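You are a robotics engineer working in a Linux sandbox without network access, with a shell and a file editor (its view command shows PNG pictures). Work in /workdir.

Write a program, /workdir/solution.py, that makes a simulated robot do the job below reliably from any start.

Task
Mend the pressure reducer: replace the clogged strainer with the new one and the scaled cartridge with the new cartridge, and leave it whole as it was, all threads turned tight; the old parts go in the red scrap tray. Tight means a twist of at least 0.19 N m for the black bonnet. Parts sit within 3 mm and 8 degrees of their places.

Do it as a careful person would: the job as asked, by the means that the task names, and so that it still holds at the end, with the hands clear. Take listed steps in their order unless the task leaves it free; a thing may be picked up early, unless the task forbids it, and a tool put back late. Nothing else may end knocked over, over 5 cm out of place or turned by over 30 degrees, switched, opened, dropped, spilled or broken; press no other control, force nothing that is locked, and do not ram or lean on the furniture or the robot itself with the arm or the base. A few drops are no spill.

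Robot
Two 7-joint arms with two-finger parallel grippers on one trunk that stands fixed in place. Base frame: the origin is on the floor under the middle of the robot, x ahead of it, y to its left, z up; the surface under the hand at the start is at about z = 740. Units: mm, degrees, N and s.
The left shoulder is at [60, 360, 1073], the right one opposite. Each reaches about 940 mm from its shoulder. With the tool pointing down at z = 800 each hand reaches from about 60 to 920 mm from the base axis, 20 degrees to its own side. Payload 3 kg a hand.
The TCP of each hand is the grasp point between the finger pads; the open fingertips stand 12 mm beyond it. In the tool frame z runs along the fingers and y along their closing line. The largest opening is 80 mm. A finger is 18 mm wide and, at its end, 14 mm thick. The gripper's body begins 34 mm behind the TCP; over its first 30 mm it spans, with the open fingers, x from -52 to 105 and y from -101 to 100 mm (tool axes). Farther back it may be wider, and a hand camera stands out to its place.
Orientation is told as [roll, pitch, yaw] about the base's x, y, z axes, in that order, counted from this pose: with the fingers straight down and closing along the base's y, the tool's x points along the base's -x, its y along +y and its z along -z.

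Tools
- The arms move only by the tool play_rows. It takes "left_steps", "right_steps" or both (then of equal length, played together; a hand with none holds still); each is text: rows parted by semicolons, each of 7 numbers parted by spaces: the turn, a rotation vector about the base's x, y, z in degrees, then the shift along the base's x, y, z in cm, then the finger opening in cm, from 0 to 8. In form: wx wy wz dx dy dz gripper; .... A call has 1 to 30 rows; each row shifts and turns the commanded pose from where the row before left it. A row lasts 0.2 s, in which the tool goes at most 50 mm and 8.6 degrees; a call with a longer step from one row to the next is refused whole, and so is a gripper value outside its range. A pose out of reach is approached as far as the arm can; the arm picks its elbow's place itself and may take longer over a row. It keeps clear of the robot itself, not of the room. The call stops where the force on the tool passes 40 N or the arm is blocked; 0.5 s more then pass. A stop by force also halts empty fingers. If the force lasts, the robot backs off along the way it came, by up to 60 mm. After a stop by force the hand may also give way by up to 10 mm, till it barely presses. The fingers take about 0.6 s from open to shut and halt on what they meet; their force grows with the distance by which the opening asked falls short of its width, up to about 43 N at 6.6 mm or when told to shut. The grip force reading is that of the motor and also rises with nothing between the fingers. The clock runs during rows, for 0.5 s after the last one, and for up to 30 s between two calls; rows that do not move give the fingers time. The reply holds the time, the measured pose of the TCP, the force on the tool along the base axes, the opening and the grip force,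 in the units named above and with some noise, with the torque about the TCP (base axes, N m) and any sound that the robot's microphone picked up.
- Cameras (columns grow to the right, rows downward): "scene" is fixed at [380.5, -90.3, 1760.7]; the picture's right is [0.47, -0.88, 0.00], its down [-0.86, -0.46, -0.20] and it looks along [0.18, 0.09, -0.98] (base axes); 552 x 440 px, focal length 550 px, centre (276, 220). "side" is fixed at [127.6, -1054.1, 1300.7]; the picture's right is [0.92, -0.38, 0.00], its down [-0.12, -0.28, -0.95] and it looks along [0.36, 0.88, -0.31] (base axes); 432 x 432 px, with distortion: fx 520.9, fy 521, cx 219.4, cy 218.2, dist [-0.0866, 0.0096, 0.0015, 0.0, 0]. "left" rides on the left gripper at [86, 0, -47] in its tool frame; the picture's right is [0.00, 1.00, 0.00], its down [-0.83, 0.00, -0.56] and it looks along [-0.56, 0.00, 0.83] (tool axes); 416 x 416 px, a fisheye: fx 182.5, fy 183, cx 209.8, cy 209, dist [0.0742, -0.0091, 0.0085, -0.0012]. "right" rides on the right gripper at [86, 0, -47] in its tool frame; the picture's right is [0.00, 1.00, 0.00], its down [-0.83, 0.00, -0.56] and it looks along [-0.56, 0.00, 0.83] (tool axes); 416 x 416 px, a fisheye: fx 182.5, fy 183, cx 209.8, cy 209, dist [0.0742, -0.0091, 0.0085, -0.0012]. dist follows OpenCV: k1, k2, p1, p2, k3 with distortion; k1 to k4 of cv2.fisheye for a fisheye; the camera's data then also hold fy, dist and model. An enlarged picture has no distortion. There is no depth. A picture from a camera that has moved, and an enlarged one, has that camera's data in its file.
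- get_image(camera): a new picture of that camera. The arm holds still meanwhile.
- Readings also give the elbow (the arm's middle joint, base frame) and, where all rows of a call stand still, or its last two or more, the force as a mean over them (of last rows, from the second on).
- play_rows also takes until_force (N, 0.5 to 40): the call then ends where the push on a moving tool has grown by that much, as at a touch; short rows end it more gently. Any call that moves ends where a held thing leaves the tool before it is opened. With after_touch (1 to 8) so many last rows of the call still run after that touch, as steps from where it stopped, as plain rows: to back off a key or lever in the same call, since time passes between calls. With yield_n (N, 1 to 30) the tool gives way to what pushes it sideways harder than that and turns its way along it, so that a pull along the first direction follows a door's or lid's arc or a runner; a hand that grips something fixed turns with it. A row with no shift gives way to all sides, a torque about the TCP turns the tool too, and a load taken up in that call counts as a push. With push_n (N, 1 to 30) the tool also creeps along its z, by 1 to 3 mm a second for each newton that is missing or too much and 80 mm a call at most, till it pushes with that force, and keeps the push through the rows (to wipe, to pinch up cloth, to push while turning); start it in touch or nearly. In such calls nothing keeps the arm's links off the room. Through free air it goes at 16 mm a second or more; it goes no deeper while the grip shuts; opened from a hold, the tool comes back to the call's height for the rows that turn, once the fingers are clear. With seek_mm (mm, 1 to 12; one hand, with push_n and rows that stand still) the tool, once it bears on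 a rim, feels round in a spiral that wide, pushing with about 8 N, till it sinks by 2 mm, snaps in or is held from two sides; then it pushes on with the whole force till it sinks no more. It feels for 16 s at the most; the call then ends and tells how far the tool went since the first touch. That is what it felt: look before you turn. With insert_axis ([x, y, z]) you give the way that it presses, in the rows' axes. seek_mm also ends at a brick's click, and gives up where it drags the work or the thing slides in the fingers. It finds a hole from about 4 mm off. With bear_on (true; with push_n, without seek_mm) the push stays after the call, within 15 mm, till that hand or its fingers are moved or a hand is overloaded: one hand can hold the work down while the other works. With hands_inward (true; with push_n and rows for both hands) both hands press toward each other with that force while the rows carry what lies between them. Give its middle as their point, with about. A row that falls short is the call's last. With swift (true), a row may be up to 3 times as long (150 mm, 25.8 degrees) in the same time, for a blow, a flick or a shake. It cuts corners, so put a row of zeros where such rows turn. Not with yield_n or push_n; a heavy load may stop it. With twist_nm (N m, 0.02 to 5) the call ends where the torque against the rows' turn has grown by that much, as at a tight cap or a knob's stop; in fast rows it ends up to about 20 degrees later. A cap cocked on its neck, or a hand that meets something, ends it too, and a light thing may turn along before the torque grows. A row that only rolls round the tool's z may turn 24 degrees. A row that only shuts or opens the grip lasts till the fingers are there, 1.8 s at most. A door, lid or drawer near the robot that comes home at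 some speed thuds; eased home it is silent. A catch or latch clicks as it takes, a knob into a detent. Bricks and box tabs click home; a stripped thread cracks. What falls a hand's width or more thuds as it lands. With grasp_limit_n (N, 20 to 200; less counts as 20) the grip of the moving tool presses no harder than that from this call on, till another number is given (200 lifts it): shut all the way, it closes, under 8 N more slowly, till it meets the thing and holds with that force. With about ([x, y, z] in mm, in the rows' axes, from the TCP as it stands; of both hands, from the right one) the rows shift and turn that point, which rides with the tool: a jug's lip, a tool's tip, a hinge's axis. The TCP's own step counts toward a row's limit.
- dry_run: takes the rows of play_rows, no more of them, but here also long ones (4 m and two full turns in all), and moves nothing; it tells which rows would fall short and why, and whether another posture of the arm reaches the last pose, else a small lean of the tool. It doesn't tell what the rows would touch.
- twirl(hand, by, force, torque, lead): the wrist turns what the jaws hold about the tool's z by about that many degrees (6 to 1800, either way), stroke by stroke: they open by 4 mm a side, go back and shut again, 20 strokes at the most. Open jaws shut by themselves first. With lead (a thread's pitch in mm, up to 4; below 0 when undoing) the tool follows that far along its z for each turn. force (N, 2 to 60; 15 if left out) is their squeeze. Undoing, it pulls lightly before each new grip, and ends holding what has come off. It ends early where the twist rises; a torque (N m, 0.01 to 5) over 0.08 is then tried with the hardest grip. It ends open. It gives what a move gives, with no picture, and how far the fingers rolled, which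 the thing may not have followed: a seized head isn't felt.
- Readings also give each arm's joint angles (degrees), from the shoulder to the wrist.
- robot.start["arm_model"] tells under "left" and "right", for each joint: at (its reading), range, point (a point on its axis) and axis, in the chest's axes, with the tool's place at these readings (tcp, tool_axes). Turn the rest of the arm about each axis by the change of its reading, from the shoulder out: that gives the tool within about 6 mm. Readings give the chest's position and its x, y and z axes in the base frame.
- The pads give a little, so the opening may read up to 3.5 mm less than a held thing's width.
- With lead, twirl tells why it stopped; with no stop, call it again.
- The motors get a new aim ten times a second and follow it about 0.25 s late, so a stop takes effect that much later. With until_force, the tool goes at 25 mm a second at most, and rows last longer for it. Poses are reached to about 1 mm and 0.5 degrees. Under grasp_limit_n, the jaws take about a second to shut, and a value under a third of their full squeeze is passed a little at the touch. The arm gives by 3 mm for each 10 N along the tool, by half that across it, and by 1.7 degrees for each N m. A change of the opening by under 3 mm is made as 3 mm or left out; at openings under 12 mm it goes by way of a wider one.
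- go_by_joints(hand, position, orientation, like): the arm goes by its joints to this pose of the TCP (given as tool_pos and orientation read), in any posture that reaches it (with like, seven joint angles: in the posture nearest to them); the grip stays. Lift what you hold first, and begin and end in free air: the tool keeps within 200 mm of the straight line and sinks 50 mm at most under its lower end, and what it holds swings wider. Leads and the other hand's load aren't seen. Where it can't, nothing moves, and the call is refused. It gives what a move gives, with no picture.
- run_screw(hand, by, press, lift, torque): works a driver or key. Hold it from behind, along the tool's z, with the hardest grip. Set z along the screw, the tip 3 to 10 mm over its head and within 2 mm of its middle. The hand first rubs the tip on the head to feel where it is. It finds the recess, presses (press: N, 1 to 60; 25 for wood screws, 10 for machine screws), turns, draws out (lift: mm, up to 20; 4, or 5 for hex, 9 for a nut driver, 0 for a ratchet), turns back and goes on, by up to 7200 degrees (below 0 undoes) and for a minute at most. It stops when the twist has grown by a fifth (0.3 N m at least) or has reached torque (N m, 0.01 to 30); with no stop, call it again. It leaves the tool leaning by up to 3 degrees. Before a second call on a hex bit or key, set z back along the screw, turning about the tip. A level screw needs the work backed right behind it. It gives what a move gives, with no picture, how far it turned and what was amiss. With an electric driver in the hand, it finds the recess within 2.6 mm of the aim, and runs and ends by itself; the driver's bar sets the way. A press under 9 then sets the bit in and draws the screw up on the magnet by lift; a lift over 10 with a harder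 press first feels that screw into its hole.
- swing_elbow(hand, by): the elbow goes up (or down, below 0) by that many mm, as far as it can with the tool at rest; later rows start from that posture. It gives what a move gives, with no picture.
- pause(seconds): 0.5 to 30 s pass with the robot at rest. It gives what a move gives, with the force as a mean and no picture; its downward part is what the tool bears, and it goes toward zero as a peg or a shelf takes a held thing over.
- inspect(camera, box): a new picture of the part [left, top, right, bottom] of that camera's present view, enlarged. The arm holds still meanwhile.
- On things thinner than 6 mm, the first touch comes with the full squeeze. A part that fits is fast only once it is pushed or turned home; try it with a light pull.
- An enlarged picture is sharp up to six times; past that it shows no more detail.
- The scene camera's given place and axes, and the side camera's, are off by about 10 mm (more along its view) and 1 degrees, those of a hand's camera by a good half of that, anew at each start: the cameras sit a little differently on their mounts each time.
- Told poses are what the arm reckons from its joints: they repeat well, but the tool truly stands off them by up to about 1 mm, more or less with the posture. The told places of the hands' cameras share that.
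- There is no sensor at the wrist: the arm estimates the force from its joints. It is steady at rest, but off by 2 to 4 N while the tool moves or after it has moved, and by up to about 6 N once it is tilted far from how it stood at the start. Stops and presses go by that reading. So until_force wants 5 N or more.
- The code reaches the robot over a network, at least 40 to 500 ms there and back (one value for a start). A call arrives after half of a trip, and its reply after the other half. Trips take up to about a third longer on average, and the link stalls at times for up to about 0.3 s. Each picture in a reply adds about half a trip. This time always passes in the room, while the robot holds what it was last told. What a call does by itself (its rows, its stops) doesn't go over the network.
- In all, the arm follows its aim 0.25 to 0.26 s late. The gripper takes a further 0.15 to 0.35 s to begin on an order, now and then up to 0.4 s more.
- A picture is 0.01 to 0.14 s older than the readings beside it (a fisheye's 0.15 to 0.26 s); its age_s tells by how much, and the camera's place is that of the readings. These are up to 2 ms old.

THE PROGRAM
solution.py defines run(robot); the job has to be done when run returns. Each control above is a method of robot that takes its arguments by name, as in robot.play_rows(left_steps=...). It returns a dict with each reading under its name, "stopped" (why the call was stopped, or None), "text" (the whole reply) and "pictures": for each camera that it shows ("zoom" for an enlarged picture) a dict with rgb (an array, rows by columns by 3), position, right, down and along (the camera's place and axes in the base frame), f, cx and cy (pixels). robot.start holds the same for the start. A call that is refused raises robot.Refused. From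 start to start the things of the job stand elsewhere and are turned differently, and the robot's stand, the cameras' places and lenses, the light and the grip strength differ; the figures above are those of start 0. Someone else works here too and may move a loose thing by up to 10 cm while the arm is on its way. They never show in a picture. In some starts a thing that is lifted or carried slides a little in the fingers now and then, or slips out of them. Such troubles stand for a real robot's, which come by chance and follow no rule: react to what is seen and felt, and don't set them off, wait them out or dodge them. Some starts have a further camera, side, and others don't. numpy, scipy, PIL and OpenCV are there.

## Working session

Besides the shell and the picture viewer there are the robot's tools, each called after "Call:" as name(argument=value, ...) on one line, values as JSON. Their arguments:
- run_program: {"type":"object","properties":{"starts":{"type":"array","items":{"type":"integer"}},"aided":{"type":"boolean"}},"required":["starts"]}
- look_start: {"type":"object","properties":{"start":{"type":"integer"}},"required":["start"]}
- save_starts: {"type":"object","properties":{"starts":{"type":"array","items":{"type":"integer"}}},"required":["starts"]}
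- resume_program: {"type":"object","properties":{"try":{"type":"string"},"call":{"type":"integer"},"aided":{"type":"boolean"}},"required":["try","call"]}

Start 0 reads:
time: 0.0
left_tool_pos: [563.6, 161.0, 1087.1]
left_orientation: [0.0, 0.0, 0.0]
left_wrist_force: [0.0, 0.0, 0.0]
left_torque: [0.0, 0.0, 0.0]
left_finger_gap: 79.9
left_gripper_force: 0.0
left_joint angles: [16.5, -1.7, 5.1, 118.1, 0.1, 63.5, 21.5]
left_elbow: [128.0, 332.0, 1390.9]
right_tool_pos: [632.7, -240.3, 1087.6]
right_orientation: [0.0, 0.0, 0.1]
right_wrist_force: [0.0, 0.0, 0.0]
right_torque: [0.0, 0.0, 0.0]
right_finger_gap: 79.9
right_gripper_force: 0.0
right_joint angles: [7.1, 5.7, 4.9, 108.9, -0.5, 65.4, 12.1]
right_elbow: [170.9, -339.0, 1379.1]
chest position: [0.1, -0.2, 1073.0]
chest axes: [[1.0, 0.0004, 0.0], [-0.0004, 1.0, 0.0], [0.0, 0.0, 1.0]]
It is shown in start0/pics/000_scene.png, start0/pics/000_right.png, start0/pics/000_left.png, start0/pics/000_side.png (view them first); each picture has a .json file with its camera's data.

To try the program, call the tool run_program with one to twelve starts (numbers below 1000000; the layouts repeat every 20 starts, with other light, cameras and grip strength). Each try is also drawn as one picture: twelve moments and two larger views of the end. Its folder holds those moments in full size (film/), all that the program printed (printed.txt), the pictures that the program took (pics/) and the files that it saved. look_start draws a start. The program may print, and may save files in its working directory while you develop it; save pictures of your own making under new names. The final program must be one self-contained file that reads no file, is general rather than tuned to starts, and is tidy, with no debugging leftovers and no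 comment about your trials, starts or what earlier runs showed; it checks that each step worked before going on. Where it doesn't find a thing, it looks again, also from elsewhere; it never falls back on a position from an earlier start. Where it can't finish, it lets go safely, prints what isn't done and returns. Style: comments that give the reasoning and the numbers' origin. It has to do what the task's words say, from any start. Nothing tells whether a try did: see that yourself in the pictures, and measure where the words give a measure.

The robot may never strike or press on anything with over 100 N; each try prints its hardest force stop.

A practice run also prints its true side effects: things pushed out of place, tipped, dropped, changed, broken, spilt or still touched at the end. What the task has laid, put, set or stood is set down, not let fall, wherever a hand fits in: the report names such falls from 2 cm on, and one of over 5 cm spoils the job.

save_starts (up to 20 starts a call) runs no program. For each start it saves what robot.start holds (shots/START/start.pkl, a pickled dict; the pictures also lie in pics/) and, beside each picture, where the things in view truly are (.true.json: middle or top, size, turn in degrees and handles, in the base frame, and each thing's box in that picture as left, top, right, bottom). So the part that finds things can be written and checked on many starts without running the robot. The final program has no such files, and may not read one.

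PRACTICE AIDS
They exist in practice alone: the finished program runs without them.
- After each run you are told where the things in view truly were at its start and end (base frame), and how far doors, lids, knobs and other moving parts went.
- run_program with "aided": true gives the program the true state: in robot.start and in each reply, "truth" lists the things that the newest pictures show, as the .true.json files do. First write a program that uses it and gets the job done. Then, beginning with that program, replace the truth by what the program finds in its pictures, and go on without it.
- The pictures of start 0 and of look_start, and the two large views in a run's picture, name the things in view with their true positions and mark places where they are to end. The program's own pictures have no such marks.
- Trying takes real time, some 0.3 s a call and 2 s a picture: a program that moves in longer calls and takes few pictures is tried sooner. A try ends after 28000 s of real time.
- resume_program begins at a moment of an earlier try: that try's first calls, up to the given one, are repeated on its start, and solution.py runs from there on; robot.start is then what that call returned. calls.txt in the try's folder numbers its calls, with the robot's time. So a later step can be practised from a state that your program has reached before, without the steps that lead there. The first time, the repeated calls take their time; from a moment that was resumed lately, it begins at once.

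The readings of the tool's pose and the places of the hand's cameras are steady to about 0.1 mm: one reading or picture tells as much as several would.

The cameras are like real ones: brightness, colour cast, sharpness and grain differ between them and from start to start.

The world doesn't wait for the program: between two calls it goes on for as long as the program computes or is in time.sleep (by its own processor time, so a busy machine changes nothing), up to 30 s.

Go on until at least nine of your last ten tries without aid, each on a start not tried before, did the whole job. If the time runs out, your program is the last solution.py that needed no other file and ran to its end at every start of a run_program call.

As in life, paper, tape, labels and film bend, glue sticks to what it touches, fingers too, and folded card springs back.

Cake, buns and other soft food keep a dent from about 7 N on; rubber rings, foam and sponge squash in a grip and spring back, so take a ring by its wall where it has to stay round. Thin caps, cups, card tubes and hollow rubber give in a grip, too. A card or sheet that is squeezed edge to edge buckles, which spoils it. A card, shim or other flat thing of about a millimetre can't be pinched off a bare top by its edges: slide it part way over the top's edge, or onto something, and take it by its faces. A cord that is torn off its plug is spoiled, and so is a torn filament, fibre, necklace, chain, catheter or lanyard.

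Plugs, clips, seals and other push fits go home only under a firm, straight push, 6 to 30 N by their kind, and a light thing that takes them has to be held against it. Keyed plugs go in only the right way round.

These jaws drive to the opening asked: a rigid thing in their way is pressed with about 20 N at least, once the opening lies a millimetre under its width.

```bash
cd /workdir; ls -laR . | head -50; cat start0/pics/*.json; nproc; free -g; python3 -c "import cv2, numpy, scipy; print(cv2.__version__, numpy.__version__, scipy.__version__)"; python3 --version
```

```text
.:
total 16
drwxr-xr-x  4 agent agent 4096 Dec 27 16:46 .
drwxr-xr-x 22 root  root  4096 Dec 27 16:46 ..
drwxr-xr-x  2 agent agent 4096 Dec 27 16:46 pics
drwxr-xr-x  3 agent agent 4096 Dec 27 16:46 start0

./pics:
total 8
drwxr-xr-x 2 agent agent 4096 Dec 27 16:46 .
drwxr-xr-x 4 agent agent 4096 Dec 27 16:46 ..

./start0:
total 12
drwxr-xr-x 3 agent agent 4096 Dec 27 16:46 .
drwxr-xr-x 4 agent agent 4096 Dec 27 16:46 ..
drwxr-xr-x 2 agent agent 4096 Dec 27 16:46 pics

./start0/pics:
total 1232
drwxr-xr-x 2 agent agent   4096 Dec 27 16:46 .
drwxr-xr-x 3 agent agent   4096 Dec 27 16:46 ..
-rw-r--r-- 1 agent agent    268 Jan  1  1970 000_left.json
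-rw-r--r-- 1 agent agent 249778 Jan  1  1970 000_left.png
-rw-r--r-- 1 agent agent    269 Jan  1  1970 000_right.json
-rw-r--r-- 1 agent agent 258212 Jan  1  1970 000_right.png
-rw-r--r-- 1 agent agent    196 Jan  1  1970 000_scene.json
-rw-r--r-- 1 agent agent 398200 Jan  1  1970 000_scene.png
-rw-r--r-- 1 agent agent    271 Jan  1  1970 000_side.json
-rw-r--r-- 1 agent agent 322829 Jan  1  1970 000_side.png
{"position": [477.6, 160.1, 1134.4], "right": [-0.001, 1.0, 0.0005], "down": [0.8264, 0.0005, 0.5631], "along": [0.5631, 0.001, -0.8264], "f": 182.5, "cx": 209.8, "cy": 209.0, "fy": 183.0, "dist": [0.0742, -0.0091, 0.0085, -0.0012], "model": "fisheye", "age_s": 0.178}{"position": [547.1, -240.1, 1133.7], "right": [-0.0015, 1.0, 0.0003], "down": [0.8265, 0.0012, 0.563], "along": [0.563, 0.0011, -0.8265], "f": 182.5, "cx": 209.8, "cy": 209.0, "fy": 183.0, "dist": [0.0742, -0.0091, 0.0085, -0.0012], "model": "fisheye", "age_s": 0.245}{"position": [380.5, -90.3, 1760.7], "right": [0.4716, -0.8818, 0.0], "down": [-0.8643, -0.4622, -0.1987], "along": [0.1752, 0.0937, -0.9801], "f": 550.5, "cx": 276.0, "cy": 220.0, "age_s": 0.042}{"position": [127.6, -1054.1, 1300.7], "right": [0.9249, -0.3801, 0.0], "down": [-0.116, -0.2824, -0.9523], "along": [0.362, 0.8808, -0.3053], "f": 520.9, "cx": 219.4, "cy": 218.2, "fy": 521.0, "dist": [-0.0866, 0.0096, 0.0015, 0.0, 0], "model": "radial", "age_s": 0.032}2
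               total        used        free      shared  buff/cache   available
Mem:               3           0           3           0           0           3
Swap:              0           0           0
4.12.0 2.3.5 1.16.1
Python 3.13.15
```

View /workdir/start0/pics/000_scene.png

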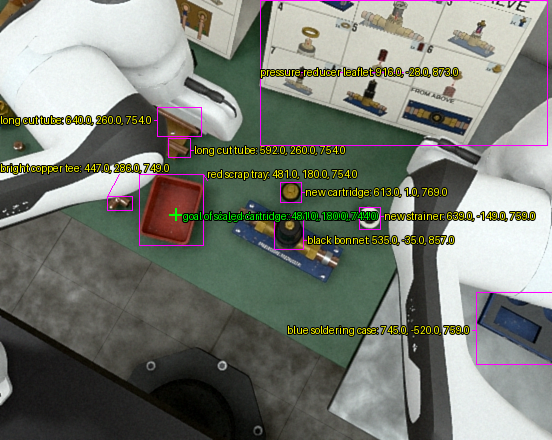

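View /workdir/start0/pics/000_right.png

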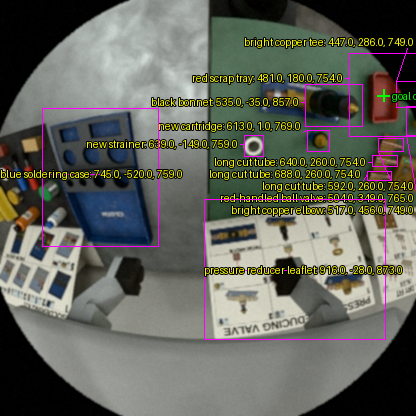

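View /workdir/start0/pics/000_left.png

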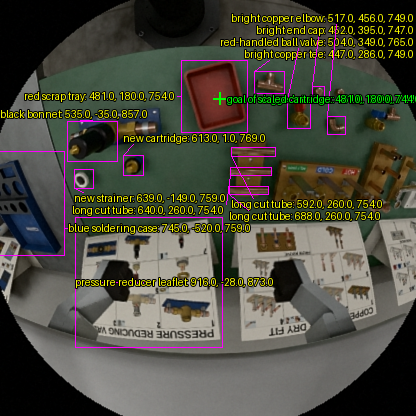

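View /workdir/start0/pics/000_side.png

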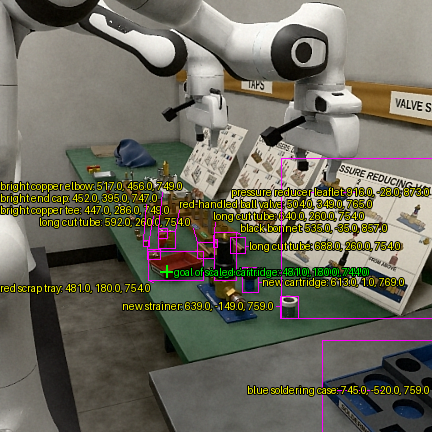

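Call:
save_starts(starts=[0,1,2,3,4,5,6,7,8,9,10,11,12,13,14,15,16,17,18,19])

```text
shots/0: start.pkl, pics/000_scene.true.json, pics/000_right.true.json, pics/000_left.true.json, pics/000_side.true.json
shots/1: start.pkl, pics/000_scene.true.json, pics/000_right.true.json, pics/000_left.true.json, pics/000_side.true.json
shots/2: start.pkl, pics/000_scene.true.json, pics/000_right.true.json, pics/000_left.true.json, pics/000_side.true.json
shots/3: start.pkl, pics/000_scene.true.json, pics/000_right.true.json, pics/000_left.true.json, pics/000_side.true.json
shots/4: start.pkl, pics/000_scene.true.json, pics/000_right.true.json, pics/000_left.true.json, pics/000_side.true.json
shots/5: start.pkl, pics/000_scene.true.json, pics/000_right.true.json, pics/000_left.true.json, pics/000_side.true.json
shots/6: start.pkl, pics/000_scene.true.json, pics/000_right.true.json, pics/000_left.true.json, pics/000_side.true.json
shots/7: start.pkl, pics/000_scene.true.json, pics/000_right.true.json, pics/000_left.true.json, pics/000_side.true.json
shots/8: start.pkl, pics/000_scene.true.json, pics/000_right.true.json, pics/000_left.true.json, pics/000_side.true.json
shots/9: start.pkl, pics/000_scene.true.json, pics/000_right.true.json, pics/000_left.true.json, pics/000_side.true.json
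shots/10: start.pkl, pics/000_scene.true.json, pics/000_right.true.json, pics/000_left.true.json, pics/000_side.true.json
shots/11: start.pkl, pics/000_scene.true.json, pics/000_right.true.json, pics/000_left.true.json, pics/000_side.true.json
shots/12: start.pkl, pics/000_scene.true.json, pics/000_right.true.json, pics/000_left.true.json, pics/000_side.true.json
shots/13: start.pkl, pics/000_scene.true.json, pics/000_right.true.json, pics/000_left.true.json, pics/000_side.true.json
shots/14: start.pkl, pics/000_scene.true.json, pics/000_right.true.json, pics/000_left.true.json, pics/000_side.true.json
shots/15: start.pkl, pics/000_scene.true.json, pics/000_right.true.json, pics/000_left.true.json, pics/000_side.true.json
shots/16: start.pkl, pics/000_scene.true.json, pics/000_right.true.json, pics/000_left.true.json, pics/000_side.true.json
shots/17: start.pkl, pics/000_scene.true.json, pics/000_right.true.json, pics/000_left.true.json, pics/000_side.true.json
shots/18: start.pkl, pics/000_scene.true.json, pics/000_right.true.json, pics/000_left.true.json, pics/000_side.true.json
shots/19: start.pkl, pics/000_scene.true.json, pics/000_right.true.json, pics/000_left.true.json, pics/000_side.true.json
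```

```bash
cd /workdir; ls -R shots/0; cat shots/0/pics/000_scene.true.json; echo; cat shots/0/pics/000_left.true.json; python3 -c "
import pickle
s=pickle.load(open('shots/0/start.pkl','rb'))
for k,v in s.items():
    if k=='pictures':
        for c,p in v.items():
            print(c,{a:(b.shape if a=='rgb' else b) for a,b in p.items()})
    else: print(k,repr(v))
"
```

```text
shots/0:
pics
start.pkl

shots/0/pics:
000_left.json
000_left.png
000_left.true.json
000_right.json
000_right.png
000_right.true.json
000_scene.json
000_scene.png
000_scene.true.json
000_side.json
000_side.png
000_side.true.json
{"time_s": 0.0, "things": [{"name": "new strainer", "centre": [639.0, -149.0, 759.0], "size": [37.0, 37.0, 39.0], "yaw": -178.0, "tilt": 0, "foot_top_z": [740.0, 779.0], "box": [359, 207, 380, 229]}, {"name": "new cartridge", "centre": [613.0, 1.0, 769.0], "size": [37.0, 37.0, 59.0], "yaw": 73.0, "tilt": 0, "foot_top_z": [740.0, 799.0], "box": [280, 182, 301, 202]}, {"name": "black bonnet", "centre": [535.0, -35.0, 857.0], "size": [49.0, 49.0, 102.0], "yaw": -90.0, "tilt": 0, "foot_top_z": [806.0, 908.0], "box": [274, 215, 303, 249]}, {"name": "scrap", "top": [481.0, 180.0, 744.0], "size": [78.0, 103.0], "yaw": -75.0}, {"name": "long cut tube", "centre": [592.0, 260.0, 754.0], "size": [16.0, 16.0, 95.0], "yaw": 0.0, "tilt": 90, "foot_top_z": [746.0, 762.0], "box": [168, 138, 190, 157]}, {"name": "red scrap tray", "centre": [481.0, 180.0, 754.0], "size": [90.0, 115.0, 28.0], "yaw": -75.0, "tilt": 0, "foot_top_z": [740.0, 768.0], "box": [139, 174, 203, 245]}, {"name": "long cut tube", "centre": [640.0, 260.0, 754.0], "size": [16.0, 16.0, 95.0], "yaw": 0.0, "tilt": 90, "foot_top_z": [746.0, 762.0], "box": [157, 107, 201, 136]}, {"name": "long cut tube", "centre": [688.0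, 260.0, 754.0], "size": [16.0, 16.0, 95.0], "yaw": 0.0, "tilt": 90, "foot_top_z": [746.0, 762.0]}, {"name": "bright copper tee", "centre": [447.0, 286.0, 749.0], "size": [17.0, 33.0, 50.0], "yaw": 175.0, "tilt": 90, "foot_top_z": [740.0, 757.0], "box": [107, 196, 132, 210]}, {"name": "red-handled ball valve", "centre": [504.0, 349.0, 765.0], "size": [29.0, 48.0, 49.0], "yaw": -84.0, "tilt": 0, "foot_top_z": [740.0, 789.0]}, {"name": "bright end cap", "centre": [452.0, 395.0, 747.0], "size": [17.0, 17.0, 15.0], "yaw": 90.0, "tilt": 0, "foot_top_z": [740.0, 755.0]}, {"name": "pressure reducer leaflet", "centre": [916.0, -28.0, 873.0], "size": [420.0, 193.0, 265.0], "yaw": -79.0, "tilt": 0, "foot_top_z": [740.0, 1005.0], "box": [260, 0, 547, 145]}, {"name": "blue soldering case", "centre": [745.0, -520.0, 759.0], "size": [220.0, 360.0, 38.0], "yaw": -90.0, "tilt": 0, "foot_top_z": [740.0, 778.0], "box": [476, 292, 552, 364]}, {"name": "bright copper elbow", "centre": [517.0, 456.0, 749.0], "size": [17.0, 37.0, 37.0], "yaw": 155.0, "tilt": 90, "foot_top_z": [740.0, 757.0]}]}
{"time_s": 0.0, "things": [{"name": "new strainer", "centre": [639.0, -149.0, 759.0], "size": [37.0, 37.0, 39.0], "yaw": -178.0, "tilt": 0, "foot_top_z": [740.0, 779.0], "box": [74, 169, 93, 188]}, {"name": "new cartridge", "centre": [613.0, 1.0, 769.0], "size": [37.0, 37.0, 59.0], "yaw": 73.0, "tilt": 0, "foot_top_z": [740.0, 799.0], "box": [123, 155, 143, 175]}, {"name": "black bonnet", "centre": [535.0, -35.0, 857.0], "size": [49.0, 49.0, 102.0], "yaw": -90.0, "tilt": 0, "foot_top_z": [806.0, 908.0], "box": [67, 121, 117, 161]}, {"name": "scrap", "top": [481.0, 180.0, 744.0], "size": [78.0, 103.0], "yaw": -75.0}, {"name": "long cut tube", "centre": [592.0, 260.0, 754.0], "size": [16.0, 16.0, 95.0], "yaw":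 0.0, "tilt": 90, "foot_top_z": [746.0, 762.0], "box": [231, 147, 275, 156]}, {"name": "red scrap tray", "centre": [481.0, 180.0, 754.0], "size": [90.0, 115.0, 28.0], "yaw": -75.0, "tilt": 0, "foot_top_z": [740.0, 768.0], "box": [181, 60, 247, 132]}, {"name": "long cut tube", "centre": [640.0, 260.0, 754.0], "size": [16.0, 16.0, 95.0], "yaw": 0.0, "tilt": 90, "foot_top_z": [746.0, 762.0], "box": [230, 167, 271, 175]}, {"name": "long cut tube", "centre": [688.0, 260.0, 754.0], "size": [16.0, 16.0, 95.0], "yaw": 0.0, "tilt": 90, "foot_top_z": [746.0, 762.0], "box": [229, 186, 268, 194]}, {"name": "bright copper tee", "centre": [447.0, 286.0, 749.0], "size": [17.0, 33.0, 50.0], "yaw": 175.0, "tilt": 90, "foot_top_z": [740.0, 757.0], "box": [254, 71, 284, 93]}, {"name": "red-handled ball valve", "centre": [504.0, 349.0, 765.0], "size": [29.0, 48.0, 49.0], "yaw": -84.0, "tilt": 0, "foot_top_z": [740.0, 789.0], "box": [287, 100, 310, 128]}, {"name": "bright end cap", "centre": [452.0, 395.0, 747.0], "size": [17.0, 17.0, 15.0], "yaw": 90.0, "tilt": 0, "foot_top_z": [740.0, 755.0], "box": [312, 86, 324, 97]}, {"name": "pressure reducer leaflet", "centre": [916.0, -28.0, 873.0], "size": [420.0, 193.0, 265.0], "yaw": -79.0, "tilt": 0, "foot_top_z": [740.0, 1005.0], "box": [75, 217, 222, 347]}, {"name": "blue soldering case", "centre": [745.0, -520.0, 759.0], "size": [220.0, 360.0, 38.0], "yaw": -90.0, "tilt": 0, "foot_top_z": [740.0, 778.0], "box": [-16, 151, 64, 255]}, {"name": "bright copper elbow", "centre": [517.0, 456.0, 749.0], "size": [17.0, 37.0, 37.0], "yaw": 155.0, "tilt": 90, "foot_top_z": [740.0, 757.0], "box": [327, 116, 345, 134]}]}stopped None
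text 'time: 0.0\nleft_tool_pos: [563.6, 161.0, 1087.1]\nleft_orientation: [0.0, 0.0, 0.0]\nleft_wrist_force: [0.0, 0.0, 0.0]\nleft_torque: [0.0, 0.0, 0.0]\nleft_finger_gap: 79.9\nleft_gripper_force: 0.0\nleft_joint angles: [16.5, -1.7, 5.1, 118.1, 0.1, 63.5, 21.5]\nleft_elbow: [128.0, 332.0, 1390.9]\nright_tool_pos: [632.7, -240.3, 1087.6]\nright_orientation: [0.0, 0.0, 0.1]\nright_wrist_force: [0.0, 0.0, 0.0]\nright_torque: [0.0, 0.0, 0.0]\nright_finger_gap: 79.9\nright_gripper_force: 0.0\nright_joint angles: [7.1, 5.7, 4.9, 108.9, -0.5, 65.4, 12.1]\nright_elbow: [170.9, -339.0, 1379.1]\nchest position: [0.1, -0.2, 1073.0]\nchest axes: [[1.0, 0.0004, 0.0], [-0.0004, 1.0, 0.0], [0.0, 0.0, 1.0]]'
time 0.0
left_tool_pos [563.6, 161.0, 1087.1]
left_orientation [0.0, 0.0, 0.0]
left_wrist_force [0.0, 0.0, 0.0]
left_torque [0.0, 0.0, 0.0]
left_finger_gap 79.9
left_gripper_force 0.0
left_joint angles [16.5, -1.7, 5.1, 118.1, 0.1, 63.5, 21.5]
left_elbow [128.0, 332.0, 1390.9]
right_tool_pos [632.7, -240.3, 1087.6]
right_orientation [0.0, 0.0, 0.1]
right_wrist_force [0.0, 0.0, 0.0]
right_torque [0.0, 0.0, 0.0]
right_finger_gap 79.9
right_gripper_force 0.0
right_joint angles [7.1, 5.7, 4.9, 108.9, -0.5, 65.4, 12.1]
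right_elbow [170.9, -339.0, 1379.1]
chest position [0.1, -0.2, 1073.0]
chest axes [[1.0, 0.0004, 0.0], [-0.0004, 1.0, 0.0], [0.0, 0.0, 1.0]]
scene {'position': array([ 380.5,  -90.3, 1760.7]), 'right': array([ 0.4716, -0.8818,  0.    ]), 'down': array([-0.8643, -0.4622, -0.1987]), 'along': array([ 0.1752,  0.0937, -0.9801]), 'f': 550.5, 'cx': 276.0, 'cy': 220.0, 'age_s': 0.042, 'rgb': (440, 552, 3)}
right {'position': array([ 547.1, -240.1, 1133.7]), 'right': array([-1.5e-03,  1.0e+00,  3.0e-04]), 'down': array([0.8265, 0.0012, 0.563 ]), 'along': array([ 0.563 ,  0.0011, -0.8265]), 'f': 182.5, 'cx': 209.8, 'cy': 209.0, 'fy': 183.0, 'dist': array([ 0.0742, -0.0091,  0.0085, -0.0012]), 'model': 'fisheye', 'age_s': 0.245, 'rgb': (416, 416, 3)}
left {'position': array([ 477.6,  160.1, 1134.4]), 'right': array([-1.e-03,  1.e+00,  5.e-04]), 'down': array([8.264e-01, 5.000e-04, 5.631e-01]), 'along': array([ 0.5631,  0.001 , -0.8264]), 'f': 182.5, 'cx': 209.8, 'cy': 209.0, 'fy': 183.0, 'dist': array([ 0.0742, -0.0091,  0.0085, -0.0012]), 'model': 'fisheye', 'age_s': 0.178, 'rgb': (416, 416, 3)}
side {'position': array([  127.6, -1054.1,  1300.7]), 'right': array([ 0.9249, -0.3801,  0.    ]), 'down': array([-0.116 , -0.2824, -0.9523]), 'along': array([ 0.362 ,  0.8808, -0.3053]), 'f': 520.9, 'cx': 219.4, 'cy': 218.2, 'fy': 521.0, 'dist': array([-0.0866,  0.0096,  0.0015,  0.    ,  0.    ]), 'model': 'radial', 'age_s': 0.032, 'rgb': (432, 432, 3)}
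arm_model {'left': {'at': [16.46, -1.7, 5.07, 118.14, 0.14, 63.54, 21.46], 'range': [[-164.0, 164.0], [-99.0, 99.0], [-164.0, 164.0], [6.0, 174.0], [-164.0, 164.0], [-33.0, 179.0], [-209.0, 119.0]], 'point': [[60.0, 360.0, 0.0], [60.0, 360.0, 0.0], [51.0, 362.7, 315.9], [127.7, 332.4, 318.3], [481.8, 192.9, 221.1], [481.8, 192.9, 221.1], [563.7, 160.8, 114.1]], 'axis': [[0.0, 0.0, -1.0], [0.2834, 0.959, 0.0], [0.0284, -0.0084, -0.9996], [0.367, 0.9302, 0.0026], [-0.8332, 0.3275, 0.4455], [0.366, 0.9306, 0.0004], [-0.0003, -0.0003, 1.0]], 'slides': [False, False, False, False, False, False, False], 'tcp': [563.8, 160.8, 14.1], 'tool_axes': [[-1.0, 0.0001, -0.0003], [0.0001, 1.0, 0.0003], [0.0003, 0.0003, -1.0]]}, 'right': {'at': [7.05, 5.67, 4.91, 108.94, -0.54, 65.4, 12.12], 'range': [[-164.0, 164.0], [-99.0, 99.0], [-164.0, 164.0], [6.0, 174.0], [-164.0, 164.0], [-33.0, 179.0], [-209.0, 119.0]], 'point': [[60.0, -360.0, 0.0], [60.0, -360.0, 0.0], [91.0, -356.2, 314.5], [171.3, -339.1, 306.3], [546.3, -259.1, 221.6], [546.3, -259.1, 221.6], [632.4, -240.6, 114.6]], 'axis': [[0.0, 0.0, 1.0], [-0.1228, 0.9924, 0.0], [0.098, 0.0121, 0.9951], [-0.2068, 0.9783, 0.0084], [0.8889, 0.1915, -0.4161], [-0.2106, 0.9776, -0.0001], [0.0003, 0.0, -1.0]], 'slides': [False, False, False, False, False, False, False], 'tcp': [632.4, -240.6, 14.6], 'tool_axes': [[-1.0, -0.0006, -0.0003], [-0.0006, 1.0, 0.0], [0.0003, 0.0, -1.0]]}}
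```

```bash
cd /workdir; python3 -c "
import pickle, json, glob
import numpy as np
from PIL import Image
ims=[]
for i in range(20):
    s=pickle.load(open(f'shots/{i}/start.pkl','rb'))
    th={}
    for f in glob.glob(f'shots/{i}/pics/*.true.json'):
        for t in json.load(open(f))['things']:
            th[t['name']]=t
    print(i, s['left_tool_pos'], s['left_orientation'], s['right_tool_pos'], s['right_orientation'], s['chest position'], list(s['pictures']), s['pictures']['scene']['position'], s['pictures']['scene']['f'], s['pictures']['scene']['rgb'].shape, s['pictures']['left']['f'], s['pictures']['left']['rgb'].shape, s['pictures']['left'].get('model'))
    for n in ['black bonnet','new strainer','new cartridge','red scrap tray','pressure reducer leaflet']:
        if n in th: print('    ',n,th[n]['centre'],th[n]['size'],th[n]['yaw'],th[n]['foot_top_z'])
    print('    ',[n for n in th])
    ims.append(s['pictures']['scene']['rgb'])
for k in range(5):
    W=max(a.shape[1] for a in ims);H=max(a.shape[0] for a in ims)
    M=np.zeros((2*H,2*W,3),np.uint8)
    for j in range(4):
        a=ims[4*k+j]; M[(j//2)*H:(j//2)*H+a.shape[0],(j%2)*W:(j%2)*W+a.shape[1]]=a
    Image.fromarray(M).save(f'/tmp/m{k}.png')
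"
```

```text
0 [563.6, 161.0, 1087.1] [0.0, 0.0, 0.0] [632.7, -240.3, 1087.6] [0.0, 0.0, 0.1] [0.1, -0.2, 1073.0] ['scene', 'right', 'left', 'side'] [ 380.5  -90.3 1760.7] 550.5 (440, 552, 3) 182.5 (416, 416, 3) fisheye
     black bonnet [535.0, -35.0, 857.0] [49.0, 49.0, 102.0] -90.0 [806.0, 908.0]
     new strainer [639.0, -149.0, 759.0] [37.0, 37.0, 39.0] -178.0 [740.0, 779.0]
     new cartridge [613.0, 1.0, 769.0] [37.0, 37.0, 59.0] 73.0 [740.0, 799.0]
     red scrap tray [481.0, 180.0, 754.0] [90.0, 115.0, 28.0] -75.0 [740.0, 768.0]
     pressure reducer leaflet [916.0, -28.0, 873.0] [420.0, 193.0, 265.0] -79.0 [740.0, 1005.0]
     ['new strainer', 'new cartridge', 'black bonnet', 'scrap', 'long cut tube', 'red scrap tray', 'bright copper tee', 'red-handled ball valve', 'bright end cap', 'pressure reducer leaflet', 'blue soldering case', 'bright copper elbow']
1 [518.3, 148.1, 1162.4] [0.0, 0.0, 0.1] [491.0, -186.8, 1184.9] [0.1, -0.1, 0.0] [-0.0, -0.1, 1072.9] ['scene', 'right', 'left', 'side'] [ 159.3   89.3 1715.1] 482.9 (440, 552, 3) 182.5 (416, 416, 3) fisheye
     black bonnet [485.0, -35.0, 857.0] [49.0, 49.0, 102.0] -90.0 [806.0, 908.0]
     new strainer [481.0, -183.0, 759.0] [37.0, 37.0, 39.0] 10.0 [740.0, 779.0]
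     new cartridge [585.0, -136.0, 769.0] [37.0, 37.0, 59.0] -48.0 [740.0, 799.0]
     red scrap tray [421.0, 160.0, 754.0] [90.0, 115.0, 28.0] -109.0 [740.0, 768.0]
     ['new strainer', 'new cartridge', 'black bonnet', 'scrap', 'long cut tube', 'red scrap tray', 'red-handled ball valve']
2 [479.4, 202.5, 1185.0] [0.0, 0.0, 0.1] [528.8, -270.8, 1108.9] [0.0, 0.1, 0.0] [-0.2, 0.0, 1073.0] ['scene', 'right', 'left', 'side'] [ 315.6  -39.1 1752.3] 543.8 (440, 552, 3) 182.5 (416, 416, 3) fisheye
     black bonnet [535.0, -35.0, 857.0] [49.0, 49.0, 102.0] -90.0 [806.0, 908.0]
     new strainer [450.0, -10.0, 759.0] [37.0, 37.0, 39.0] 8.0 [740.0, 779.0]
     new cartridge [617.0, -148.0, 769.0] [37.0, 37.0, 59.0] 52.0 [740.0, 799.0]
     red scrap tray [464.0, 152.0, 754.0] [90.0, 115.0, 28.0] -99.0 [740.0, 768.0]
     ['new strainer', 'new cartridge', 'black bonnet', 'scrap', 'red scrap tray', 'bright copper tee', 'red-handled ball valve', 'long cut tube']
3 [519.1, 225.7, 1084.2] [0.0, 0.0, 0.0] [477.8, -255.5, 1124.4] [-0.1, 0.0, 0.1] [0.1, 0.0, 1073.0] ['scene', 'right', 'left', 'side'] [ 438.9 -105.9 1719.2] 546.3 (440, 552, 3) 182.5 (416, 416, 3) fisheye
     black bonnet [535.0, -35.0, 857.0] [49.0, 49.0, 102.0] -90.0 [806.0, 908.0]
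     new strainer [568.0, -181.0, 759.0] [37.0, 37.0, 39.0] 88.0 [740.0, 779.0]
     new cartridge [695.0, -132.0, 769.0] [37.0, 37.0, 59.0] 8.0 [740.0, 799.0]
     red scrap tray [487.0, 174.0, 754.0] [90.0, 115.0, 28.0] -54.0 [740.0, 768.0]
     ['new strainer', 'new cartridge', 'black bonnet', 'scrap', 'long cut tube', 'red scrap tray', 'red-handled ball valve', 'bright copper tee', 'bright end cap', 'bright copper elbow']
4 [555.6, 203.1, 1134.1] [0.0, 0.0, 0.0] [608.4, -308.4, 1103.7] [0.0, 0.0, 0.1] [0.3, -0.0, 1073.1] ['scene', 'right', 'left', 'side'] [ 345.4   14.3 1796.8] 452.9 (440, 552, 3) 182.5 (416, 416, 3) fisheye
     black bonnet [535.0, 15.0, 857.0] [49.0, 49.0, 102.0] -90.0 [806.0, 908.0]
     new strainer [457.0, -12.0, 759.0] [37.0, 37.0, 39.0] -73.0 [740.0, 779.0]
     new cartridge [439.0, -93.0, 769.0] [37.0, 37.0, 59.0] 178.0 [740.0, 799.0]
     red scrap tray [667.0, 31.0, 754.0] [90.0, 115.0, 28.0] 124.0 [740.0, 768.0]
     ['new strainer', 'new cartridge', 'black bonnet', 'scrap', 'long cut tube', 'blue soldering case', 'bright copper tee', 'red-handled ball valve', 'red scrap tray']
5 [515.8, 187.3, 1158.3] [0.0, 0.0, 0.0] [484.9, -186.9, 1154.3] [0.0, 0.0, 0.1] [0.1, -0.0, 1072.9] ['scene', 'right', 'left', 'side'] [ 329.   -44.4 1712.9] 506.8 (440, 552, 3) 182.5 (416, 416, 3) fisheye
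     black bonnet [485.0, -35.0, 857.0] [49.0, 49.0, 102.0] -90.0 [806.0, 908.0]
     new strainer [583.0, -110.0, 759.0] [37.0, 37.0, 39.0] 55.0 [740.0, 779.0]
     new cartridge [654.0, -17.0, 769.0] [37.0, 37.0, 59.0] 164.0 [740.0, 799.0]
     red scrap tray [554.0, 120.0, 754.0] [90.0, 115.0, 28.0] -108.0 [740.0, 768.0]
     ['new strainer', 'new cartridge', 'black bonnet', 'scrap', 'long cut tube', 'red scrap tray', 'red-handled ball valve', 'bright copper tee']
6 [614.2, 238.4, 1101.0] [0.0, 0.0, 0.0] [526.3, -132.6, 1192.7] [0.1, -0.1, -0.1] [0.2, 0.0, 1072.9] ['scene', 'right', 'left', 'side'] [ 131.3  118.  2083.4] 604.4 (440, 552, 3) 182.5 (416, 416, 3) fisheye
     black bonnet [585.0, 15.0, 857.0] [49.0, 49.0, 102.0] -90.0 [806.0, 908.0]
     new strainer [457.0, -44.0, 759.0] [37.0, 37.0, 39.0] 60.0 [740.0, 779.0]
     new cartridge [646.0, -158.0, 769.0] [37.0, 37.0, 59.0] -4.0 [740.0, 799.0]
     red scrap tray [534.0, 195.0, 754.0] [90.0, 115.0, 28.0] -101.0 [740.0, 768.0]
     pressure reducer leaflet [863.0, -13.0, 873.0] [420.0, 193.0, 265.0] -89.0 [740.0, 1005.0]
     ['new strainer', 'new cartridge', 'black bonnet', 'scrap', 'long cut tube', 'red scrap tray', 'red-handled ball valve', 'bright copper tee', 'bright end cap', 'bright copper elbow', 'pressure reducer leaflet']
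7 [608.6, 152.5, 1150.4] [0.0, -0.1, 0.0] [438.5, -281.3, 1124.0] [0.0, 0.1, -0.1] [-0.0, 0.1, 1073.0] ['scene', 'right', 'left', 'side'] [ 553.1   48.6 1836.9] 582.9 (440, 552, 3) 182.5 (416, 416, 3) fisheye
     black bonnet [535.0, -135.0, 857.0] [49.0, 49.0, 102.0] -90.0 [806.0, 908.0]
     new strainer [438.0, -47.0, 759.0] [37.0, 37.0, 39.0] -24.0 [740.0, 779.0]
     new cartridge [447.0, -185.0, 769.0] [37.0, 37.0, 59.0] 124.0 [740.0, 799.0]
     ['new strainer', 'new cartridge', 'black bonnet', 'scrap', 'long cut tube', 'red-handled ball valve', 'bright copper tee']
8 [633.5, 164.5, 1162.7] [0.0, 0.1, 0.0] [572.8, -276.9, 1160.5] [0.0, 0.0, 0.0] [0.1, -0.1, 1073.1] ['scene', 'right', 'left', 'side'] [ 290.3  -67.9 1730.6] 515.5 (440, 552, 3) 182.5 (416, 416, 3) fisheye
     black bonnet [535.0, -85.0, 857.0] [49.0, 49.0, 102.0] -90.0 [806.0, 908.0]
     new strainer [425.0, -87.0, 759.0] [37.0, 37.0, 39.0] -178.0 [740.0, 779.0]
     new cartridge [549.0, -234.0, 769.0] [37.0, 37.0, 59.0] 153.0 [740.0, 799.0]
     red scrap tray [491.0, 93.0, 754.0] [90.0, 115.0, 28.0] -86.0 [740.0, 768.0]
     ['new strainer', 'new cartridge', 'black bonnet', 'scrap', 'long cut tube', 'red-handled ball valve', 'red scrap tray']
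9 [546.4, 341.3, 1158.4] [0.0, 0.0, 0.1] [482.7, -48.9, 1157.6] [0.0, 0.0, 0.1] [0.0, -0.0, 1072.9] ['scene', 'right', 'left', 'side'] [ 299.   210.9 1691.8] 507.0 (440, 552, 3) 182.5 (416, 416, 3) fisheye
     black bonnet [485.0, 65.0, 857.0] [49.0, 49.0, 102.0] -90.0 [806.0, 908.0]
     new strainer [586.0, 120.0, 759.0] [37.0, 37.0, 39.0] -27.0 [740.0, 779.0]
     new cartridge [369.0, -102.0, 769.0] [37.0, 37.0, 59.0] 83.0 [740.0, 799.0]
     red scrap tray [482.0, 239.0, 754.0] [90.0, 115.0, 28.0] -97.0 [740.0, 768.0]
     pressure reducer leaflet [759.0, 46.0, 873.0] [420.0, 193.0, 265.0] -95.0 [740.0, 1005.0]
     ['new strainer', 'new cartridge', 'black bonnet', 'scrap', 'long cut tube', 'red-handled ball valve', 'red scrap tray', 'bright copper tee', 'pressure reducer leaflet']
10 [582.6, 362.4, 1148.7] [0.1, 0.1, 0.2] [611.9, -255.3, 1167.7] [-0.1, -0.1, 0.0] [-0.0, 0.0, 1073.0] ['scene', 'right', 'left', 'side'] [ 364.8  236.1 1751.6] 475.8 (440, 552, 3) 182.5 (416, 416, 3) fisheye
     black bonnet [535.0, 15.0, 857.0] [49.0, 49.0, 102.0] -90.0 [806.0, 908.0]
     new strainer [660.0, -15.0, 759.0] [37.0, 37.0, 39.0] 33.0 [740.0, 779.0]
     new cartridge [672.0, 65.0, 769.0] [37.0, 37.0, 59.0] -63.0 [740.0, 799.0]
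     red scrap tray [469.0, 217.0, 754.0] [90.0, 115.0, 28.0] -86.0 [740.0, 768.0]
     ['new strainer', 'new cartridge', 'black bonnet', 'scrap', 'red-handled ball valve', 'long cut tube', 'bright copper tee', 'bright end cap', 'bright copper elbow', 'red scrap tray']
11 [523.0, 208.7, 1128.0] [0.0, 0.0, 0.0] [458.8, -249.7, 1185.0] [0.0, 0.0, 0.0] [-0.1, 0.1, 1073.1] ['scene', 'right', 'left', 'side'] [ 341.8   95.7 1766.8] 461.2 (440, 552, 3) 182.5 (416, 416, 3) fisheye
     black bonnet [535.0, -85.0, 857.0] [49.0, 49.0, 102.0] -90.0 [806.0, 908.0]
     new strainer [693.0, 26.0, 759.0] [37.0, 37.0, 39.0] -14.0 [740.0, 779.0]
     new cartridge [679.0, -174.0, 769.0] [37.0, 37.0, 59.0] 154.0 [740.0, 799.0]
     red scrap tray [481.0, 118.0, 754.0] [90.0, 115.0, 28.0] -98.0 [740.0, 768.0]
     ['new strainer', 'new cartridge', 'black bonnet', 'scrap', 'red-handled ball valve', 'long cut tube', 'bright copper tee', 'red scrap tray', 'bright end cap', 'bright copper elbow']
12 [522.5, 213.9, 1160.4] [0.0, -0.1, 0.0] [520.3, -282.9, 1102.8] [0.0, 0.0, 0.0] [-0.1, 0.1, 1073.1] ['scene', 'right', 'left', 'side'] [ 300.6  -50.2 1737.2] 524.0 (440, 552, 3) 182.5 (416, 416, 3) fisheye
     black bonnet [535.0, -85.0, 857.0] [49.0, 49.0, 102.0] -90.0 [806.0, 908.0]
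     new strainer [717.0, -67.0, 759.0] [37.0, 37.0, 39.0] 91.0 [740.0, 779.0]
     new cartridge [469.0, -162.0, 769.0] [37.0, 37.0, 59.0] -175.0 [740.0, 799.0]
     red scrap tray [507.0, 86.0, 754.0] [90.0, 115.0, 28.0] -77.0 [740.0, 768.0]
     ['new strainer', 'new cartridge', 'black bonnet', 'scrap', 'red-handled ball valve', 'long cut tube', 'bright copper tee', 'red scrap tray', 'bright end cap']
13 [508.5, 177.9, 1145.8] [0.0, 0.0, 0.0] [528.7, -217.4, 1127.9] [0.0, 0.1, 0.0] [-0.1, -0.1, 1073.0] ['scene', 'right', 'left', 'side'] [ 358.4  -34.4 1752.3] 455.2 (440, 552, 3) 182.5 (416, 416, 3) fisheye
     black bonnet [535.0, -85.0, 857.0] [49.0, 49.0, 102.0] -90.0 [806.0, 908.0]
     new strainer [442.0, -42.0, 759.0] [37.0, 37.0, 39.0] -111.0 [740.0, 779.0]
     new cartridge [616.0, 20.0, 769.0] [37.0, 37.0, 59.0] 67.0 [740.0, 799.0]
     red scrap tray [473.0, 123.0, 754.0] [90.0, 115.0, 28.0] -71.0 [740.0, 768.0]
     ['new strainer', 'new cartridge', 'black bonnet', 'scrap', 'red-handled ball valve', 'long cut tube', 'red scrap tray', 'bright copper tee', 'bright end cap']
14 [506.3, 258.3, 1187.5] [0.0, 0.1, 0.2] [513.4, -172.3, 1158.0] [0.0, 0.0, 0.1] [0.1, -0.2, 1073.1] ['scene', 'right', 'left', 'side'] [ 2.912e+02 -6.000e-01  1.766e+03] 570.0 (440, 552, 3) 182.5 (416, 416, 3) fisheye
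     black bonnet [485.0, -35.0, 857.0] [49.0, 49.0, 102.0] -90.0 [806.0, 908.0]
     new strainer [595.0, -87.0, 759.0] [37.0, 37.0, 39.0] -55.0 [740.0, 779.0]
     new cartridge [465.0, -176.0, 769.0] [37.0, 37.0, 59.0] -95.0 [740.0, 799.0]
     pressure reducer leaflet [795.0, -53.0, 873.0] [420.0, 193.0, 265.0] -93.0 [740.0, 1005.0]
     ['new strainer', 'new cartridge', 'black bonnet', 'scrap', 'long cut tube', 'red-handled ball valve', 'pressure reducer leaflet']
15 [598.8, 254.1, 1093.2] [0.0, 0.0, 0.0] [537.7, -271.9, 1097.4] [0.0, 0.0, 0.0] [0.0, 0.0, 1073.0] ['scene', 'right', 'left', 'side'] [  96.   -83.5 2013.7] 604.4 (440, 552, 3) 182.5 (416, 416, 3) fisheye
     black bonnet [535.0, 15.0, 857.0] [49.0, 49.0, 102.0] -90.0 [806.0, 908.0]
     new strainer [602.0, -153.0, 759.0] [37.0, 37.0, 39.0] 46.0 [740.0, 779.0]
     new cartridge [686.0, 37.0, 769.0] [37.0, 37.0, 59.0] -31.0 [740.0, 799.0]
     red scrap tray [479.0, 192.0, 754.0] [90.0, 115.0, 28.0] -57.0 [740.0, 768.0]
     ['new strainer', 'new cartridge', 'black bonnet', 'scrap', 'long cut tube', 'red scrap tray', 'red-handled ball valve', 'bright copper tee', 'bright end cap', 'bright copper elbow', 'blue soldering case']
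16 [523.1, 120.7, 1125.9] [0.0, 0.0, 0.0] [503.4, -323.5, 1154.4] [0.0, 0.0, 0.1] [0.1, 0.1, 1073.2] ['scene', 'right', 'left', 'side'] [ 164.9 -158.  2038.8] 604.4 (440, 552, 3) 182.5 (416, 416, 3) fisheye
     black bonnet [535.0, -135.0, 857.0] [49.0, 49.0, 102.0] -90.0 [806.0, 908.0]
     new strainer [455.0, -261.0, 759.0] [37.0, 37.0, 39.0] 88.0 [740.0, 779.0]
     new cartridge [636.0, -231.0, 769.0] [37.0, 37.0, 59.0] -148.0 [740.0, 799.0]
     red scrap tray [487.0, 54.0, 754.0] [90.0, 115.0, 28.0] -62.0 [740.0, 768.0]
     ['new strainer', 'new cartridge', 'black bonnet', 'scrap', 'long cut tube', 'red-handled ball valve', 'red scrap tray', 'bright copper tee', 'bright end cap', 'bright copper elbow']
17 [573.8, 222.9, 1102.4] [0.1, 0.1, 0.0] [510.4, -219.5, 1131.3] [0.0, 0.0, 0.1] [0.1, 0.0, 1072.9] ['scene', 'right', 'left', 'side'] [ 370.1   38.6 1749.9] 448.2 (440, 552, 3) 182.5 (416, 416, 3) fisheye
     black bonnet [535.0, -35.0, 857.0] [49.0, 49.0, 102.0] -90.0 [806.0, 908.0]
     new strainer [472.0, 4.0, 759.0] [37.0, 37.0, 39.0] 91.0 [740.0, 779.0]
     new cartridge [718.0, -144.0, 769.0] [37.0, 37.0, 59.0] -159.0 [740.0, 799.0]
     red scrap tray [475.0, 161.0, 754.0] [90.0, 115.0, 28.0] -97.0 [740.0, 768.0]
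     ['new strainer', 'new cartridge', 'black bonnet', 'scrap', 'long cut tube', 'red-handled ball valve', 'red scrap tray', 'bright copper tee', 'bright end cap', 'bright copper elbow']
18 [552.5, 210.9, 1150.4] [0.0, 0.0, 0.0] [532.1, -219.4, 1143.0] [0.0, 0.0, 0.0] [0.0, 0.0, 1072.9] ['scene', 'right', 'left', 'side'] [3.5650e+02 4.0000e-01 1.7539e+03] 462.1 (440, 552, 3) 182.5 (416, 416, 3) fisheye
     black bonnet [485.0, 15.0, 857.0] [49.0, 49.0, 102.0] -90.0 [806.0, 908.0]
     new strainer [431.0, -142.0, 759.0] [37.0, 37.0, 39.0] 62.0 [740.0, 779.0]
     new cartridge [391.0, 61.0, 769.0] [37.0, 37.0, 59.0] 160.0 [740.0, 799.0]
     red scrap tray [471.0, 188.0, 754.0] [90.0, 115.0, 28.0] -78.0 [740.0, 768.0]
     ['new strainer', 'new cartridge', 'black bonnet', 'scrap', 'long cut tube', 'red scrap tray', 'red-handled ball valve', 'bright copper tee']
19 [647.5, 179.9, 1130.9] [0.0, 0.0, 0.0] [520.5, -299.7, 1132.9] [0.0, 0.0, 0.0] [-0.1, 0.1, 1072.9] ['scene', 'right', 'left', 'side'] [ 177.8 -147.1 1676. ] 508.0 (440, 552, 3) 182.5 (416, 416, 3) fisheye
     black bonnet [485.0, -85.0, 857.0] [49.0, 49.0, 102.0] -90.0 [806.0, 908.0]
     new strainer [572.0, -194.0, 759.0] [37.0, 37.0, 39.0] 148.0 [740.0, 779.0]
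     new cartridge [401.0, -122.0, 769.0] [37.0, 37.0, 59.0] 122.0 [740.0, 799.0]
     red scrap tray [479.0, 94.0, 754.0] [90.0, 115.0, 28.0] -87.0 [740.0, 768.0]
     pressure reducer leaflet [792.0, -103.0, 873.0] [420.0, 193.0, 265.0] -86.0 [740.0, 1005.0]
     ['new strainer', 'new cartridge', 'black bonnet', 'scrap', 'long cut tube', 'riser leaflet', 'red scrap tray', 'red-handled ball valve', 'pressure reducer leaflet']
```

View /tmp/m0.png

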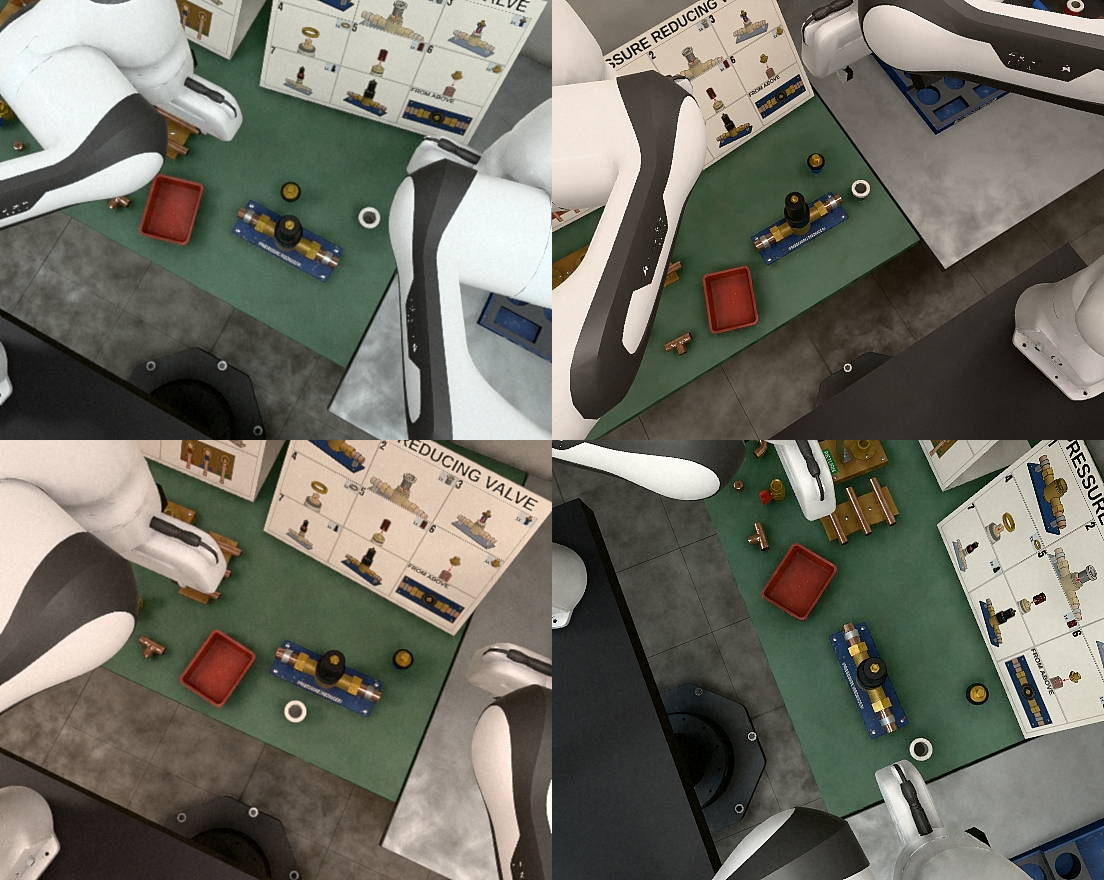

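```bash
cd /workdir; cat > solution.py <<'EOF'
import numpy as np
from PIL import Image
def run(robot):
    def z(cam, box, name):
        r = robot.inspect(camera=cam, box=box)
        p = r['pictures']['zoom']
        print(name, {k:(v.shape if k=='rgb' else v) for k,v in p.items()})
        print(r['text'])
        Image.fromarray(p['rgb']).save(name+'.png')
    z('scene',[350,0,552,200],'a')
    z('scene',[260,0,460,200],'b')
    z('scene',[290,30,390,130],'c')
    z('scene',[370,40,470,140],'d')
    z('scene',[440,40,540,140],'e')
    z('scene',[270,0,370,100],'f')
    z('scene',[360,0,460,100],'g')
    z('scene',[400,100,500,200],'h')
    z('scene',[260,180,390,290],'i')
    z('side',[180,200,320,340],'j')
    z('side',[290,160,432,330],'k')
EOF
```

```text
(no output)
```

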